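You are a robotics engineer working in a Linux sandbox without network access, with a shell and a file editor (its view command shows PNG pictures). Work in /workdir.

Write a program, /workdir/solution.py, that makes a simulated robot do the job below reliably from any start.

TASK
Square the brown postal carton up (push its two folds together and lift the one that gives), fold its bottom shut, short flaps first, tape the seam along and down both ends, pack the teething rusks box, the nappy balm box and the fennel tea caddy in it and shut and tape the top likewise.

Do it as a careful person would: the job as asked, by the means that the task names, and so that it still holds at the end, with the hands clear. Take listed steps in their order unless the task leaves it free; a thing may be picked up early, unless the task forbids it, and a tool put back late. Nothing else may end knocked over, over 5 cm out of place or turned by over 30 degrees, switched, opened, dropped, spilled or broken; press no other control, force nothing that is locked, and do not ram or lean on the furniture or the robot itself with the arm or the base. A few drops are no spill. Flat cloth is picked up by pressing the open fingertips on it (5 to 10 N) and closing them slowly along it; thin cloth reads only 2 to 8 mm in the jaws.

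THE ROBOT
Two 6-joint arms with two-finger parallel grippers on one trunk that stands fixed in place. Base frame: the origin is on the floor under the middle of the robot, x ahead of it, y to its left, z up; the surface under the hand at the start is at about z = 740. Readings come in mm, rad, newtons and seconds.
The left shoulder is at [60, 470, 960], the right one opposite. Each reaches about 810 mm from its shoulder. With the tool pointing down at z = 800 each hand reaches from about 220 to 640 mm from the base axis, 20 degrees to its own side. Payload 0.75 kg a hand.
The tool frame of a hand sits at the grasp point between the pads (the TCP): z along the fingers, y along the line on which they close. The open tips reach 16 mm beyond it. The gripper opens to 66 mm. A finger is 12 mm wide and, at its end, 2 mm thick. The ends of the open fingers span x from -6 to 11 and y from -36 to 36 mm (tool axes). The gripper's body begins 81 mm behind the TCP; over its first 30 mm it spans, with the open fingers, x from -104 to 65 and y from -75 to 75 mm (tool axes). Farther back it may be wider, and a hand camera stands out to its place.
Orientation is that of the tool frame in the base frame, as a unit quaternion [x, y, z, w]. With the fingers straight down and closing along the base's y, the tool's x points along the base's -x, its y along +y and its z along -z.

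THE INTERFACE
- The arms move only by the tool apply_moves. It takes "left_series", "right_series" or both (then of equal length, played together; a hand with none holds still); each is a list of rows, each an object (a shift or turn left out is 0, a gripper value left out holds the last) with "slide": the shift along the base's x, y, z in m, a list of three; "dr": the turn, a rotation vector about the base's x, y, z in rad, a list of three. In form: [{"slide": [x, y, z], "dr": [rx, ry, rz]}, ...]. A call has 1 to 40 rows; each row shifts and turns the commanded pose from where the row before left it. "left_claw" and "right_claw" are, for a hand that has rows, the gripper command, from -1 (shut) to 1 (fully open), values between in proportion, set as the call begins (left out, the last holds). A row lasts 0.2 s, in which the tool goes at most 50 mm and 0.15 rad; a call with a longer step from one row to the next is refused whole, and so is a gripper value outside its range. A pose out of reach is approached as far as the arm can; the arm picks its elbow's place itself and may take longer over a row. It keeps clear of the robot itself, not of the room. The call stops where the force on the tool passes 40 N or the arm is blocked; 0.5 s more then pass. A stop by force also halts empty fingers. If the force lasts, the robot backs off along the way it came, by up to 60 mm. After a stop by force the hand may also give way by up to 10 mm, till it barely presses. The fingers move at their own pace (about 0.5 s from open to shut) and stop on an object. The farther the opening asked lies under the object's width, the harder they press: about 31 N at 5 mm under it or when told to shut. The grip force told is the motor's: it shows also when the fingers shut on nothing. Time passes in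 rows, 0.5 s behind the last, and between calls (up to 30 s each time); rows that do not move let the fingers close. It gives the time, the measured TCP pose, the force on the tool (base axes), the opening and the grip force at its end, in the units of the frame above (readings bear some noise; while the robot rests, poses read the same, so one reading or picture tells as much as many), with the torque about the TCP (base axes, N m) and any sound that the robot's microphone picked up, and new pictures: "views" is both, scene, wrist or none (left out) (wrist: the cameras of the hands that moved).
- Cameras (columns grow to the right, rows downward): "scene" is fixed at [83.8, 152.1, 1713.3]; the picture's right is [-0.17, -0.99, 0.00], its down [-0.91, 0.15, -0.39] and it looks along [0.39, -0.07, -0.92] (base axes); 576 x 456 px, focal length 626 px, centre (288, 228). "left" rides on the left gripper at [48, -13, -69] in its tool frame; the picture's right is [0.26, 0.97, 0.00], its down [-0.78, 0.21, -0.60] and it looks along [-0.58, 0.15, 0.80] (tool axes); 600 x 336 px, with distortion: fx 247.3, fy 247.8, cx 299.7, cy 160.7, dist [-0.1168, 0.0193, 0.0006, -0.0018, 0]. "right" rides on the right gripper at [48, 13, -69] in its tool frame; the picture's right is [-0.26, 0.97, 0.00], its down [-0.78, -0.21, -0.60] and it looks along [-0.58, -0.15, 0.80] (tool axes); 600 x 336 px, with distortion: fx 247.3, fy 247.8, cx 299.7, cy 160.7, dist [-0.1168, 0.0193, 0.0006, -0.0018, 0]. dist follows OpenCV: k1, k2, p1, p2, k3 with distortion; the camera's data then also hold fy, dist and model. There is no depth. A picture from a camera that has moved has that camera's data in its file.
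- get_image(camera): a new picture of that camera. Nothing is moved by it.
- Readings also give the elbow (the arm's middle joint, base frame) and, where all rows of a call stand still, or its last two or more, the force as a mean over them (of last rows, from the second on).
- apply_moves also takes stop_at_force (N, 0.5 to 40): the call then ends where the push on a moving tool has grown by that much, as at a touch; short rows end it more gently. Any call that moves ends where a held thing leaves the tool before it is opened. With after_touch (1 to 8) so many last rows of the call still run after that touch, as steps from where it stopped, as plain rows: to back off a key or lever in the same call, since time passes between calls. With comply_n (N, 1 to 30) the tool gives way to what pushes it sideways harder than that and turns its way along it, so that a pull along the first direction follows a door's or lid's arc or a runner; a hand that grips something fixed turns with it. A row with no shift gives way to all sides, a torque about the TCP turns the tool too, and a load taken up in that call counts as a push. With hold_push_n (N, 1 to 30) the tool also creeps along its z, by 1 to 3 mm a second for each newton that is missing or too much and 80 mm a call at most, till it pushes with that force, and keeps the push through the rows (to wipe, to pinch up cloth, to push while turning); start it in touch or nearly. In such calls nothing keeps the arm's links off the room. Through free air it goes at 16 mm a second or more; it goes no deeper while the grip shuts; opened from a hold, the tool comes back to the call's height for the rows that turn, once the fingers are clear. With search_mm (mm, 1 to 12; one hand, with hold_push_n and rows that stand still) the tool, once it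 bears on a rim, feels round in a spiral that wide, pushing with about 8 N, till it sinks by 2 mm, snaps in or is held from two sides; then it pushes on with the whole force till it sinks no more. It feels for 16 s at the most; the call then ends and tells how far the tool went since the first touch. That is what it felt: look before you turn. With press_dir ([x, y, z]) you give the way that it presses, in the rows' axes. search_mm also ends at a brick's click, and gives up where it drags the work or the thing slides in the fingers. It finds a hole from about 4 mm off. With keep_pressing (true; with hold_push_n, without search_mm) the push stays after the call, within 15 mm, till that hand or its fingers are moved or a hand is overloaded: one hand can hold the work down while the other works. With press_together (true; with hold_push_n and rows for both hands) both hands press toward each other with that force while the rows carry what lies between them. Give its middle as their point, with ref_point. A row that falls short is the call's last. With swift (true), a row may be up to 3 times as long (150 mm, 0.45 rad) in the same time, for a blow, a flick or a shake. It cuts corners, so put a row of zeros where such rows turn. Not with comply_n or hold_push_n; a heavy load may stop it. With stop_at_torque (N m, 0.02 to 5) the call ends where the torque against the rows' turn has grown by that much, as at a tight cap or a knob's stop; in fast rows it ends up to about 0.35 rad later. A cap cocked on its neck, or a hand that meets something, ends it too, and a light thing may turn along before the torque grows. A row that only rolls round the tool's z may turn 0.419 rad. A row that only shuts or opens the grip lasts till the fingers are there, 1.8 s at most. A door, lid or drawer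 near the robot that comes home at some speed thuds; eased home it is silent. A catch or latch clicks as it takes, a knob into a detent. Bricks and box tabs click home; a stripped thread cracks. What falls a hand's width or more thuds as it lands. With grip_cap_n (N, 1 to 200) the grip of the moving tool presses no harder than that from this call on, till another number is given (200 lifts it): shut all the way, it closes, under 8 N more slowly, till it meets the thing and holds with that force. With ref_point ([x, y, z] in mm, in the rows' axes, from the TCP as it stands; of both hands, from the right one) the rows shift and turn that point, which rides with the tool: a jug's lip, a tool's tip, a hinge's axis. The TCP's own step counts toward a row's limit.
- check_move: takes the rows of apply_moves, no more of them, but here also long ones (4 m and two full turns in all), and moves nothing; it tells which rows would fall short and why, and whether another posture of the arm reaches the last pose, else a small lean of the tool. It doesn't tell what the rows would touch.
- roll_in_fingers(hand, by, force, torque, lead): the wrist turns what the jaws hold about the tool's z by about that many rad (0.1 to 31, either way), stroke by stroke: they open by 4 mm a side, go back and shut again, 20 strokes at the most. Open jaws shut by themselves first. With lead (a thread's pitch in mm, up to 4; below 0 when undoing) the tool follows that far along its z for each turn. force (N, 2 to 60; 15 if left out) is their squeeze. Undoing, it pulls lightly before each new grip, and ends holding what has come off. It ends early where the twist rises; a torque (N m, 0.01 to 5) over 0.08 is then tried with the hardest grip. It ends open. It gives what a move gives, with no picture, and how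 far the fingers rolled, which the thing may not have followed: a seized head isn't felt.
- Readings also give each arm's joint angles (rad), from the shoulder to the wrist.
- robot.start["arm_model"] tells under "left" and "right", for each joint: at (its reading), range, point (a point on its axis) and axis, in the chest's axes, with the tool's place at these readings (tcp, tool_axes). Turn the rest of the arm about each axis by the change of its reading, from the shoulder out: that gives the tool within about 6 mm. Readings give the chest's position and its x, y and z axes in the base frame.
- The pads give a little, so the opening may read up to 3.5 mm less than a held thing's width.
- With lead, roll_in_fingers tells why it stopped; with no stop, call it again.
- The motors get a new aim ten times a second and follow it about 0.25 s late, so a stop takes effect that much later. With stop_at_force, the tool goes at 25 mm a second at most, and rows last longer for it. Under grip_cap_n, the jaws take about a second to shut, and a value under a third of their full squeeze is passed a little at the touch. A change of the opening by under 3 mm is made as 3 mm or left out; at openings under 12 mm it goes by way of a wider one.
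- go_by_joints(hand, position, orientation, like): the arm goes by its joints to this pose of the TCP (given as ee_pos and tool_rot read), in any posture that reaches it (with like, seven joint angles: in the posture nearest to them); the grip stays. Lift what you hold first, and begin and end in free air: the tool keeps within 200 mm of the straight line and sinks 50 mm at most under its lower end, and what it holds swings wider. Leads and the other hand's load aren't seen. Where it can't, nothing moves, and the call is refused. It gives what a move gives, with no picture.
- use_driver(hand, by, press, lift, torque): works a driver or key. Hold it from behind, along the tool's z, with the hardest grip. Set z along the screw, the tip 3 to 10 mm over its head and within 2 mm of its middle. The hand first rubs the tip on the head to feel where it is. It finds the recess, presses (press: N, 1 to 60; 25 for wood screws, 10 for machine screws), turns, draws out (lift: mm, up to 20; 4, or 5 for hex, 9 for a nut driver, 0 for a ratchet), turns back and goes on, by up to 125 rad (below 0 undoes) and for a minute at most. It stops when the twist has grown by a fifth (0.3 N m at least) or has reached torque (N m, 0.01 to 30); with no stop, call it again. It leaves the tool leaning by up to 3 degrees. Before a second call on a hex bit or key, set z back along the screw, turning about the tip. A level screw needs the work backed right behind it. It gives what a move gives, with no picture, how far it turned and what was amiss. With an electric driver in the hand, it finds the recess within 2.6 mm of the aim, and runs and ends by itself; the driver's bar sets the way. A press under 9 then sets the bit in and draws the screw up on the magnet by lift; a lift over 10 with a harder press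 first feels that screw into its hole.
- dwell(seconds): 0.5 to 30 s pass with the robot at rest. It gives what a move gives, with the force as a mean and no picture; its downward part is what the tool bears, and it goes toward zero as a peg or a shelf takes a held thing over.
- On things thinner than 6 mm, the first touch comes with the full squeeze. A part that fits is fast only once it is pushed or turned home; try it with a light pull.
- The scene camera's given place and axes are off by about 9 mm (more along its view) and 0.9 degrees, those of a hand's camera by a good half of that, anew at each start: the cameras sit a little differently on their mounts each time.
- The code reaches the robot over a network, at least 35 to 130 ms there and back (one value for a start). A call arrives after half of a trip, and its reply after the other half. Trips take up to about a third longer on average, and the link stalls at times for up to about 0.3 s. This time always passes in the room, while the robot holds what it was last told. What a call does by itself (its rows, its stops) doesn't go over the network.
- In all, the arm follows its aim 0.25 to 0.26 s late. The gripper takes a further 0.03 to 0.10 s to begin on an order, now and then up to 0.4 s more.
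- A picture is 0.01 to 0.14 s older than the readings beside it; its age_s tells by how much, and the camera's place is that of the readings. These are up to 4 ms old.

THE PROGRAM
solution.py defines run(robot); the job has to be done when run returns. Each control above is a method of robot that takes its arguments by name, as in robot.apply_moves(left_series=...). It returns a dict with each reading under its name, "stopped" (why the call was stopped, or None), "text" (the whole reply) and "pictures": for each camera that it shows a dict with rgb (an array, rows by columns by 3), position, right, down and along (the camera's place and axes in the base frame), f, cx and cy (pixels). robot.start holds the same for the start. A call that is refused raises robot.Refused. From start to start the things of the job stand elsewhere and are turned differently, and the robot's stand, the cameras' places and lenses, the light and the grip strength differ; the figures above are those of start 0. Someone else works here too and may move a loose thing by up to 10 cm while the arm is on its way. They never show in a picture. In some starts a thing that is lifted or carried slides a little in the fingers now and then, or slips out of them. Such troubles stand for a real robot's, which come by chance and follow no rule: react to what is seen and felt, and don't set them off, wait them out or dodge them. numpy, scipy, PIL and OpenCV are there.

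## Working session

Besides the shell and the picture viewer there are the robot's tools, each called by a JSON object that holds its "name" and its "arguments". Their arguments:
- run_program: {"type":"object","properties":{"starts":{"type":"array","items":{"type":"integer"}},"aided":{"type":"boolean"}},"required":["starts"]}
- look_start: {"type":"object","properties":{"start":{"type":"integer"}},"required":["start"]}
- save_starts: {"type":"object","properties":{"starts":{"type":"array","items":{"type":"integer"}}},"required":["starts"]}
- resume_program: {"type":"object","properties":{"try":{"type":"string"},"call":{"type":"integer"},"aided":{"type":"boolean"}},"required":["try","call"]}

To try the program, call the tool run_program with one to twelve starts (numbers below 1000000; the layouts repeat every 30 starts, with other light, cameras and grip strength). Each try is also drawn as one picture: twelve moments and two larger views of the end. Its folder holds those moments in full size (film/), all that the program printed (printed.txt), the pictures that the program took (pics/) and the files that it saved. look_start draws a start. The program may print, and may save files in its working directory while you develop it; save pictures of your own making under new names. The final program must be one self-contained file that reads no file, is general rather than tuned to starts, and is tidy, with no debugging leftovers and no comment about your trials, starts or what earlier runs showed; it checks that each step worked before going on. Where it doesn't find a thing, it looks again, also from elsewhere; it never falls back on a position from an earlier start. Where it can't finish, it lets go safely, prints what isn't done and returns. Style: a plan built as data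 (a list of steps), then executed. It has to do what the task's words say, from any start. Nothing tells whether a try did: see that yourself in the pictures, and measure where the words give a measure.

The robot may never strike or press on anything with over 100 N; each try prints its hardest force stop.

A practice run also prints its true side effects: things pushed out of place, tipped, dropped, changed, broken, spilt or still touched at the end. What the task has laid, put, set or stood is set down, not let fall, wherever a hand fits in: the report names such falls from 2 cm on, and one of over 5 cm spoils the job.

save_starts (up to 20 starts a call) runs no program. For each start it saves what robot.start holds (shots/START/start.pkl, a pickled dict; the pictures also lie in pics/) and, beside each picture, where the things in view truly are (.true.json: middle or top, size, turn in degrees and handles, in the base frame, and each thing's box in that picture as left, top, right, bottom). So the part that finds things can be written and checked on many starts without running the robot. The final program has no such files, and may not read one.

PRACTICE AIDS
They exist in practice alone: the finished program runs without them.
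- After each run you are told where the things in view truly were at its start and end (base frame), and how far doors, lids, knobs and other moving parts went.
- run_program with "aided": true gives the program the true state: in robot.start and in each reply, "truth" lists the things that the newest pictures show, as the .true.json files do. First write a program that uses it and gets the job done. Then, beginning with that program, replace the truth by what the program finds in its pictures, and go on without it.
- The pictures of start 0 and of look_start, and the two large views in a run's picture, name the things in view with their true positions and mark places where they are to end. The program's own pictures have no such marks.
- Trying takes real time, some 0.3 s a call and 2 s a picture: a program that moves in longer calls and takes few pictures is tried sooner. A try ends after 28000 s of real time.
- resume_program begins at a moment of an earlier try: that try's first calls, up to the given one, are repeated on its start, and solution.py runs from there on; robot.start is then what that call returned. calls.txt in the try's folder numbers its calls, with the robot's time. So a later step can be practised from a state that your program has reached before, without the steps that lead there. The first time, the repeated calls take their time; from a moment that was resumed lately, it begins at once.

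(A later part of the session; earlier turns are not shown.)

```bash
cd /workdir/dev; for f in sq.py st.py fo.py gun.py tp.py; do echo "#### $f"; cat $f; done
```

```text
#### sq.py
def tipat(b, h): p, R = b.pose(h); return p + 16 * R[:, 2]
def lean(t, w): return framex(-Z * cosd(t) + w * sind(t), np.cross(Z, w) * np.sign(w[1]))
def claw(w): return min(1., w / 33 - 1)
def touch(b, T, first=7, step=2.5):
    b.go(**{h: (t[0] + first * Z, *t[1:]) for h, t in T.items()}, v=5, tail=1)
    e0 = {h: b.pose(h)[0][2] - b.cmd[h][0][2] for h in T}; F0 = {h: b.last[h + '_force'][2] for h in T}; z = {h: first for h in T}; out = {}
    for k in range(10):
        was = {h: b.pose(h)[0][2] for h in T if h not in out}
        for h in was: z[h] -= step
        b.quiet = 1; b.go(**{h: (T[h][0] + z[h] * Z, *T[h][1:]) for h in was}, v=4, tail=1); b.quiet = 0
        for h in was:
            now = b.pose(h)[0][2]; F = b.last[h + '_force'][2] - F0[h]
            if F > 12 or (was[h] - now < .2 * step and now - b.cmd[h][0][2] - e0[h] > 3): out[h] = now - T[h][0][2]; log('touch', h, k, '%.1f %.1f %.1f' % (out[h], z[h], F))
        if len(out) == len(T): return out
    raise RuntimeError('no touch')
def flat(b):
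    c = b.truth()['c']; u = A(cosd(c['yaw']), sind(c['yaw']), 0); log('flat', c['centre'], c['yaw']); return A(*c['centre'][:2], 740), u
def drag(b, E=A(315, 20, 740)):
    C, u = flat(b); K = np.column_stack([u, np.cross(Z, u), Z]); d = -90 - np.degrees(np.arctan2(u[1], u[0]))
    def f(s, t, up=0, F=0):
        M = rot(Z, d * t) @ K; return tip(C + (E - C) * t + M @ A(85 - 110 * s, 0, 13.7 - 3 * (s > 0) + up), M @ framex(-Z, -Y), -F * Z)
    pair(b, f, [(0, 70), (0, 20)], left_claw=-1, right_claw=-1, free='lr', tail=1)
    z = touch(b, {h: f(s, 0) for h, s in HAND}); b.state()
    g = lambda s, t, up=0, F=0: f(s, t, up + z['left' if s > 0 else 'right'], F)
    pair(b, g, [(t, 0, 8) for t in np.linspace(0, 1, 6)], v=10, tail=2); b.state()
    pair(b, g, [(1, 0, 0), (1, 15)], v=4); pair(b, g, [(1, 90)], free='lr', views='scene'); b.state()
def square(b, tl=22, tr=22, g=6):
    C, u = flat(b); v = np.cross(Z, u); RL = lambda t: lean(t, u); RR = lambda t: lean(t, -u)
    L = C - 125 * u - 15 * v + (g / 2 + 2) * sind(tl) * Z; P = C + 292 * u - 15 * v + 2 * sind(tr) * Z
    b.go(left=tip(L - 10 * u + 90 * Z, RL(tl)), right=tip(P + 12 * u + 90 * Z, RR(tr)), free='lr', tail=1, left_claw=claw(g), right_claw=-1)
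    b.go(left=tip(L - 10 * u + 20 * Z, RL(tl)), right=tip(P + 12 * u + 20 * Z, RR(tr)), free='lr', v=15, tail=1)
    z = touch(b, dict(left=tip(L - 10 * u, RL(tl)), right=tip(P + 12 * u, RR(tr))))
    pl = tipat(b, 'left'); floor = tipat(b, 'right')[2]
    b.go(left=tip(pl, RL(tl), -8 * Z), right=tip(A(*(P + 14 * u)[:2], floor + 8), RR(tr)), v=4, tail=1)
    for lift in (8.5, 10, 7, 8.5):
        pr = A(*P[:2], floor + lift)
        for k in range(4):
            b.go(right=tip(pr + 12 * u, RR(tr)), v=4); b.go(right=tip(pr + 6 * u, RR(tr)), v=2, tail=1); b.nudge('right', Z, 1)
            if abs(tipat(b, 'right')[2] - pr[2]) < .8: break
        for d in range(-8, -50, -4):
            b.quiet = 1; b.go(right=tip(pr + d * u, RR(tr)), v=2, tail=1); b.quiet = 0
            if (tipat(b, 'right') - pr) @ u - d > 3.5: break
        log('fold', d, '%.1f %.1f' % ((tipat(b, 'right') - pr) @ u, tipat(b, 'right')[2] - floor)); b.state()
        pr = pr + u * ((tipat(b, 'right') - pr) @ u)
        arc = lambda th: pr + 170 * (u * (cosd(th) - 1) + Z * (sind(th) - sind(2)))
        b.go(left=tip(pl, RL(tl), 3 * u - 10 * Z), right=tip(pr, RR(tr), -6 * u), v=2, fr=1, tail=1)
        b.go(left=[tip(pl, RL(tl), 4 * u - 10 * Z), tip(pl, RL(tl), 6 * u - 12 * Z)], right=[tip(arc(10), RR(28), -7 * u), tip(arc(10), RR(28), -13 * u)], v=5, tail=2); b.state()
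        for th, F in ((16, 10), (24, 6), (35, 4)):
            d = unit((240 + 170 * cosd(th)) * u + 170 * sind(th) * Z)
            b.go(right=tip(arc(th), RR(28), -F * d), left=tip(pl, RL(tl), F * u / 2 - F * Z), v=6, tail=th == 35, tag=str(th)); b.state()
        log('off', (tipat(b, 'right') - arc(35)) @ u)
        break
    for th, F, sh, t, t2, dz in [(48, 3, 0, tl, 30, 1), (60, 3, 0, tl, 30, 2), (60, 4, 1, tl, 30, 2), (72, 3, 1, 30, 38, 3), (80, 3, 1, 40, 45, 3)]:
        d = unit((240 + 170 * cosd(th)) * u + 170 * sind(th) * Z); up = 7 * (sh > 0); sh = sh * (80 * u + 95 * v)
        if up and th == 60: b.go(left=tip(pl + 5 * Z, RL(t), u), v=2)
        b.go(right=tip(arc(th) + sh - dz * Z, RR(t2), -F * d), left=tip(pl + sh + up * Z, RL(t), F * u / 2 - (0 if up else F * Z)), v=6, tag=str(th)); b.state()
    def vee(th, up=0, V=0, w=28):
        R = RR(90 - th / 2); H = (2.2 + V * cosd(th)) / sind(th) if V else 0
        return tip(arc(th) + sh + (1.5 + up) * Z + R[:, 2] * (w / 2 * cosd(th / 2) - 3.5) / sind(th / 2), R, -H * u - V * Z)
    b.go(right=tip(arc(80) + sh - 3 * Z, RR(45), -2 * u), right_claw=claw(28), tail=2); b.state()
    z = touch(b, dict(right=(*vee(80)[:2], -2 * u)))['right']; b.state()
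    b.go(right=[vee(80, z, 10), vee(84, z, 11)], v=3, tail=1); b.state()
    b.go(left=[tip(pl + sh - 15 * u + 12 * Z, RL(40)), tip(pl + sh - 35 * u + 40 * Z, RL(42))], right=[vee(88, z, 11), vee(94, z, 10)], v=5); b.state()
    b.go(left=tip(pl + sh - 160 * u + 200 * Z, RL(45)), v=25, free='l')
    b.go(right=[vee(th, z, V) for th, V in [(100, 9), (107, 8), (114, 7), (120, 6), (126, 5), (132, 5)]], v=6, tail=2); b.state()
    if QUICK: raise RuntimeError('quick')
    for k in range(2): b.r.dwell(seconds=30)
    b.go(right=[vee(th, z, V) for th, V in [(125, 3), (115, 3), (105, 3), (97, 3), (90, 2), (80, 0)]], v=6); b.state()
    b.go(right=(b.cmd['right'][0] + 25 * u + 40 * Z, None), v=8, free='r', views='scene'); b.state()
#### st.py
def pinch(G, Rc, s, al=10, h=58, depth=14, back=0):
    R = Rc @ rot(X, -al) @ frame(Y, -X)
    return G + Rc @ A(122 * s, -133 + depth, h) - back * R[:, 2], R
def stand(b, E=A(345, -20, 0), E2=A(420, -50, 0)):
    G, R = b.carton(); G = G + 58 * cosd(b.th) * R[:, 0]; b.state()
    two = lambda W, **kw: b.go(left=[pinch(*w[:2], -1, back=w[2]) for w in W], right=[pinch(*w[:2], 1, back=w[2]) for w in W], **kw)
    two([(G + 120 * Z, R, 60), (G + 10 * Z, R, 60)], left_claw=.3, right_claw=.3, free='lr', tail=1)
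    two([(G, R, 45)], free='lr', tail=1, v=10)
    two([(G, R, 0)], v=8, tail=1, views='both'); b.state()
    two([(G, R, 0)], left_claw=-1, right_claw=-1, tail=4, free=''); b.state()
    def mid(t):
        a = 90 * t; P = G + (E - G) * t; P[2] = 740 + 136.5 * sind(a) + 88.5 * cosd(a) + 20
        return P, slerp(R, rot(Z, -90), t) @ rot(X, -a), 0
    two([mid(t) for t in np.linspace(0, .5, 5)], v=12, w=.06, tail=1, views='scene'); b.state()
    two([mid(t) for t in np.linspace(.6, 1, 5)], v=12, w=.06, tail=1, views='scene'); b.state()
    P, R1, _ = mid(1); P = P - 17 * Z
    two([(P, R1, 0)], v=4, tail=1); b.state()
    two([(P, R1, 0)], left_claw=.2, right_claw=.2, tail=3); b.state()
    two([(P, R1, 28)], v=15, tail=1)
    b.swing(left=(A(300, 300, 1060), DOWN), right=(A(300, -330, 1060), DOWN), free='lr', views='scene'); b.state()
#### fo.py
HAND = (('left', 1), ('right', -1))
def upright(b, ref=X):
    G, R = b.carton(); n = unit(R[:, 0] * A(1, 1, 0)); n = n * np.sign(n @ ref); return G, np.column_stack([n, np.cross(Z, n), Z])
def site(b, ref=X):
    G, K = upright(b, ref); H = G + 47 * Z
    return lambda p, R, *F: tip(H + K @ p, K @ R, *[K @ f for f in F])
def pair(b, f, W, **kw): return b.go(**{h: [f(s, *w) for w in W] for h, s in HAND}, **kw)
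def spread(b, top=34):
    at = site(b, Y)
    def f(s, a, up=0, F=0):
        Q = rot(X, -s * a); R = Q @ rot(Y, 15 if s > 0 else -52) @ framex(-Z, s * X)
        return at(A(0 if s > 0 else -30, s * 86.75, 3.5) + Q @ A(0, 0, 66) - up * R[:, 2], R, -F * Z)
    pair(b, f, [(0, 110), (0, 55)], left_claw=.2, right_claw=.2, free='lr', tail=1)
    pair(b, f, [(0, 0)], v=10, tail=1, free='lr')
    pair(b, f, [(0, 0)], left_claw=-1, right_claw=-1, tail=3, views='scene'); b.state()
    pair(b, f, [(a, 0, 4) for a in np.linspace(0, top, 5)], v=10, w=.06, tail=2, views='scene'); b.state()
    pair(b, f, [(a, 0, 0) for a in np.linspace(top, .57 * (top - 10), 4)], v=10, w=.06, tail=1); b.state()
    pair(b, f, [(a, 0) for a in [.57 * (top - 10)]], left_claw=.2, right_claw=.2, tail=2); b.state()
    pair(b, f, [(.57 * (top - 10), 60), (0, 120)], v=20, tail=1, free='lr', views='scene'); b.state()
def shorts(b, top=155):
    at = site(b, Y)
    def f(s, a, off=0, F=0):
        t = np.interp(a, [0, 70, 100, 150], [40, 30, 22, 0]); r = np.interp(a, [90, 150], [66, 60]); N = A(s * cosd(a), 0, sind(a))
        return at(A(s * (121.75 - r * sind(a)), 0, r * cosd(a)) + N * (off + 2 + 6 * abs(cosd(a + t))), rot(Y, s * t) @ framex(-Z, -s * X), -F * N)
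    up = lambda s, z: at(A(s * 150, 0, z), rot(Y, s * 30) @ framex(-Z, -s * X))
    pair(b, lambda s: at(A(s * 190, 0, 190), rot(Y, s * 20) @ framex(-Z, Y)), [()], left_claw=.8, right_claw=.8, free='lr')
    pair(b, up, [(150,)], free='lr')
    pair(b, f, [(0, 30), (0, 12)], v=15, free='lr', tail=1)
    for As in ([0, 15, 30], [45, 60, 75], [90, 105, 120], [130, 140], [top]):
        pair(b, f, [(a, 0, min(a / 25, 4)) for a in As], v=6, tail=1, views='scene'); b.state()
    b.r.dwell(seconds=15)
    pair(b, f, [(a,) for a in (140, 125, 110, 95, 80)], v=8, tail=1, views='scene'); b.state()
    pair(b, up, [(150,)], free='lr', views='scene'); b.state()
def yaw(b, E=A(385, -70, 0), psi=11, a=15):
    G, K = upright(b, Y); H = G + 47 * Z; E = A(*E[:2], H[2]); d = psi - np.degrees(np.arctan2(K[1, 0], K[0, 0]))
    def f(s, t, up=0):
        Q = rot(X, -s * a); R = Q @ rot(Y, 3 if s > 0 else -45) @ framex(-Z, -X); M = rot(Z, d * t) @ K
        return tip(H + (E - H) * t + M @ (A(0 if s > 0 else -25, s * 86.75, 3.5) + Q @ A(0, 0, 66) - up * R[:, 2]), M @ R)
    b.go(right=(A(400, -200, 1120), DOWN))
    pair(b, f, [(0, 62)], left_claw=.2, right_claw=.2, free='lr', tail=1)
    pair(b, f, [(0, 0)], v=10, tail=1, free='lr')
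    pair(b, f, [(0, 0)], left_claw=-1, right_claw=-1, tail=3); b.state()
    pair(b, f, [(t,) for t in np.linspace(0, 1, 10)], v=12, w=.08, tail=2); b.state()
    pair(b, f, [(1,)], left_claw=.2, right_claw=.2, tail=2); b.state()
    pair(b, f, [(1, 50)], v=20, tail=1, free='lr', views='scene'); b.state()
def longs(b):
    at = site(b)
    def f(s, a, off=0, F=0):
        t = np.interp(a, [-15, 40, 90], [55, 42, 35]); r = np.interp(a, [40, 90], [68, 56]); N = A(0, s * cosd(a), sind(a))
        return at(A(0, s * (86.75 - r * sind(a)), 3.5 + r * cosd(a)) + N * (off + 2 + 6 * abs(cosd(a + t))), rot(X, -s * t) @ framex(-Z, -s * Y), -F * N)
    up = lambda s, l, z: at(A(0, s * l, z), rot(X, -s * 40) @ framex(-Z, -s * Y))
    pair(b, up, [(170, 130)], left_claw=.8, right_claw=.8, free='lr')
    pair(b, f, [(-15, 35), (-15, 12)], v=15, free='lr', tail=1)
    for As in ([-15, 0, 15, 30], [45, 60, 75], [90]):
        pair(b, f, [(a, 0, np.interp(a, [-15, 30, 90], [0, 3, 8])) for a in As], v=6, tail=1, views='scene'); b.state()
    b.r.dwell(seconds=10)
    pair(b, f, [(a,) for a in (80, 65, 50, 40)], v=8, tail=1); b.state()
    pair(b, up, [(150, 150)], free='lr', views='scene'); b.state()
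def hold(b, n=-75):
    at = site(b); R = rot(Z, -25) @ rot(Y, -38) @ DOWN
    b.go(left=[at(A(n, 120, 150), rot(Z, -25) @ rot(Y, -20) @ DOWN), at(A(n, 0, 80), R)], left_claw=1, free='l', tail=1)
    b.go(left=at(A(n, 0, 55), R), free='l', tail=1, v=10)
    b.go(left=at(A(n, 0, 9), R, -14 * Z), v=5, tail=2, views='scene'); b.state()
#### gun.py
ROLLER = A(142.5, -51.5, 0); GRIP = A(-44, -17.5, 2); GRIP_R = rot(Y, -12) @ DOWN
def gunR(nose, pitch): return rot(np.cross(Z, nose), pitch) @ np.column_stack([nose, Z, np.cross(nose, Z)])
def gunat(p, Rg, *F): return (p + Rg @ (GRIP - ROLLER), Rg @ GRIP_R, *F)
def slerp(R0, R1, t): return RV(rv(R1 @ R0.T) * t) @ R0
def raise_path(p, Rg):
    R1 = gunR(Rg[:, 0], 70); W = []
    for t in np.linspace(0, 1, 13):
        R = slerp(Rg, R1, t); c = R[2, 2]
        W.append(gunat(A(p[0], p[1], 740 + 29 * c + 12 * np.sqrt(1 - c * c) + max(0, 0.6 - c) * 150) - Rg[:, 0] * 110 * t, R))
    return W
def pick_gun(b, g):
    Rg = rot(Z, g['yaw']); p = A(*g['centre']) + Rg @ ROLLER
    b.go(right=gunat(p + 130 * Z, Rg), right_claw=.6, free='r', tail=1)
    b.go(right=gunat(p + 45 * Z, Rg), free='r', v=20, tail=1)
    b.go(right=gunat(p, Rg), v=10, tail=1)
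    b.go(right=gunat(p, Rg), right_claw=-1, tail=4)
    W = raise_path(p, Rg)
    for k in (1, 5, 9): b.go(right=W[k:k + 4], v=12, w=.06, tail=1); gunerr(b)
    return p, Rg
def gunerr(b):
    g = b.truth(0).get('red tape gun'); p, R = b.pose('right'); Rg = R @ GRIP_R.T
    if g: log('   gun', Rg.T @ (A(*g['centre']) - p) + GRIP, 'h', Rg.T @ (A(*g['handles'][0]) - p) + GRIP - A(-93.7, -17.5, 0), g['yaw'], g['tilt'], g['foot_top_z'], 'w', b.last['right_grip_width'], [(k, t['centre']) for k, t in b.truth().items() if 'tape' in k and 'gun' not in k])
#### tp.py
class Gun:
    def __init__(s, b):
        s.b = b; G, s.K = upright(b); s.H = G + 52.25 * Z; s.m = b.mem.setdefault('gun', dict(l=0., r=np.zeros(3), n=0.))
        b.carry['right'] = 3.5 * Z; b.com['right'] = GRIP_R.T @ (A(20, 0, 0) - GRIP); b.pt['right'] = GRIP_R.T @ (ROLLER - GRIP)
    def at(s, n, z, p, F=(0, 0), l=0):
        return gunat(s.H + s.K @ A(n + s.m['n'], l + s.m['l'], z), RV(s.m['r']) @ gunR(s.K[:, 0], p), s.K @ A(F[0], 0, F[1]))
    def true(s):
        b = s.b; g = b.truth(0).get('red tape gun'); p, R = b.pose('right'); Rg = R @ GRIP_R.T; k = s.K.T @ (p + Rg @ (ROLLER - GRIP) - s.H)
        if not g: return k, k, Rg
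        c = A(*g['centre']); d = A(*g['handles'][0]) - c; z = Rg[:, 2] * A(1, 1, 0); z = unit(z) * sind(g['tilt']) + Z * cosd(g['tilt'])
        Rt = Rot.align_vectors([d, z * 60], [A(-93.7, -17.5, 0), Z * 60])[0].as_matrix()
        return k, s.K.T @ (c + Rt @ ROLLER - s.H), Rt
    def go(s, *W, gain=.7, **kw):
        b = s.b; kw.setdefault('v', 4); kw.setdefault('tail', 2); b.quiet = 1; b.go(right=[s.at(*w) for w in W], views='scene', **kw); b.quiet = 0
        if b.last['stopped']: raise RuntimeError('stop')
        if len(W[-1]) < 4 or W[-1][3][1] == 0: b.nudge('right', Z, .5)
        k, t, Rt = s.true(); w = W[-1]; e = np.cross(Rt[:, 2], -s.K[:, 1])
        s.m['l'] -= gain * (t[1] - (w[4] if len(w) > 4 else 0)); s.m['r'] = s.m['r'] + gain * e
        Rg = b.pose('right')[1] @ GRIP_R.T; pit = lambda R: np.degrees(np.arctan2(-R[2, 0], R[:, 0] @ s.K[:, 0]))
        log(b.n, w, 'kin', k, '%.0f' % pit(Rg), 'true', t, '%.0f' % pit(Rt), 'ax', np.degrees(s.K.T @ e)[::2], 'F', A(*b.last['right_force']).round().astype(int), 'T', b.last['right_ft_torque'][1])
def hold2(b, n=25, l=10, F=18):
    at = site(b); R = rot(X, -40) @ framex(-Z, -Y)
    b.go(left=[at(A(n, 150, 120), R), at(A(n, l + 20, 45), R)], left_claw=1, free='l', tail=1)
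    b.go(left=at(A(n, l, 25), R), v=8, free='l', tail=1)
    b.go(left=[at(A(n, l, 9), R), at(A(n, l, 9), R, -F * Z)], v=4, tail=2, views='scene'); b.state()
def unhold(b, n=-70):
    at = site(b); R = rot(Z, -25) @ rot(Y, -38) @ DOWN
    b.go(left=at(A(n, 0, 9), R), v=5)
    b.go(left=[at(A(n - 15, 5, 40), R), at(A(n - 30, 150, 110), R)], v=20, free='l', views='scene'); b.state()
def tape(b):
    g = Gun(b); W = (-5, 0); T = (-2, -8)
    g.go((165, 50, 56, (0, 0), -120), v=25); g.go((165, 40, 56), v=20); g.go((165, 15, 56), v=8); g.go((165, -40, 56), v=8)
    g.go((150, -40, 58), (132, -40, 60, W)); g.go((130, -40, 77, W)); g.go((130, -27, 77, W)); g.go((130, -14, 75, W)); g.go((130, -4, 62, W), (130, 10, 58, W))
    g.go((115, 12, 56, (-2, -2)), (110, 12, 55, T))
    for n, p in ((75, 55), (50, 55), (25, 55)): g.go((n, 12, p, T))
    unhold(b)
    for n, p in ((-5, 52), (-35, 48), (-60, 45)): g.go((n, 12, p, T))
    hold2(b)
    for n, p in ((-85, 38), (-110, 32), (-128, 28)): g.go((n, 12, p, (-2, -6)))
    g.go((-140, 14, 28, (0, -3)), (-148, 12, 26)); g.go((-145, 0, 26)); g.go((-130, 0, 26), (-125, 0, 26, (5, 0)))
    for z in (-11, -22): g.go((-125, z, 26, (5, 0)))
    g.go((-145, -20, 30), (-155, 0, 38)); g.go((-165, 55, 45), v=8); g.go((-100, 80, 60, (0, 0), -200), v=20, gain=0); b.state()
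def unhold2(b):
    at = site(b); R = rot(X, -40) @ framex(-Z, -Y)
    b.go(left=at(A(25, 10, 9), R), v=5); b.go(left=[at(A(25, 15, 40), R), at(A(25, 170, 120), R)], v=20, free='l')
def inspect(b):
    G, K = upright(b); H = G + 30 * Z
    R = K @ framex(rot(Z, 60) @ X, rot(Z, -30) @ X)
    b.swing(right=(H + K @ A(175, -170, 90), R)); b.go(right=(H + K @ A(175, -70, 10), R), views='wrist', tail=1)
    b.go(right=(H + K @ A(175, -170, 90), R)); b.swing(right=(A(400, -400, 1000), DOWN))
    b.swing(left=look('left', H + K @ A(-215, 60, 170), H + K @ A(-122, 0, 0), X), views='both', tail=1)
```

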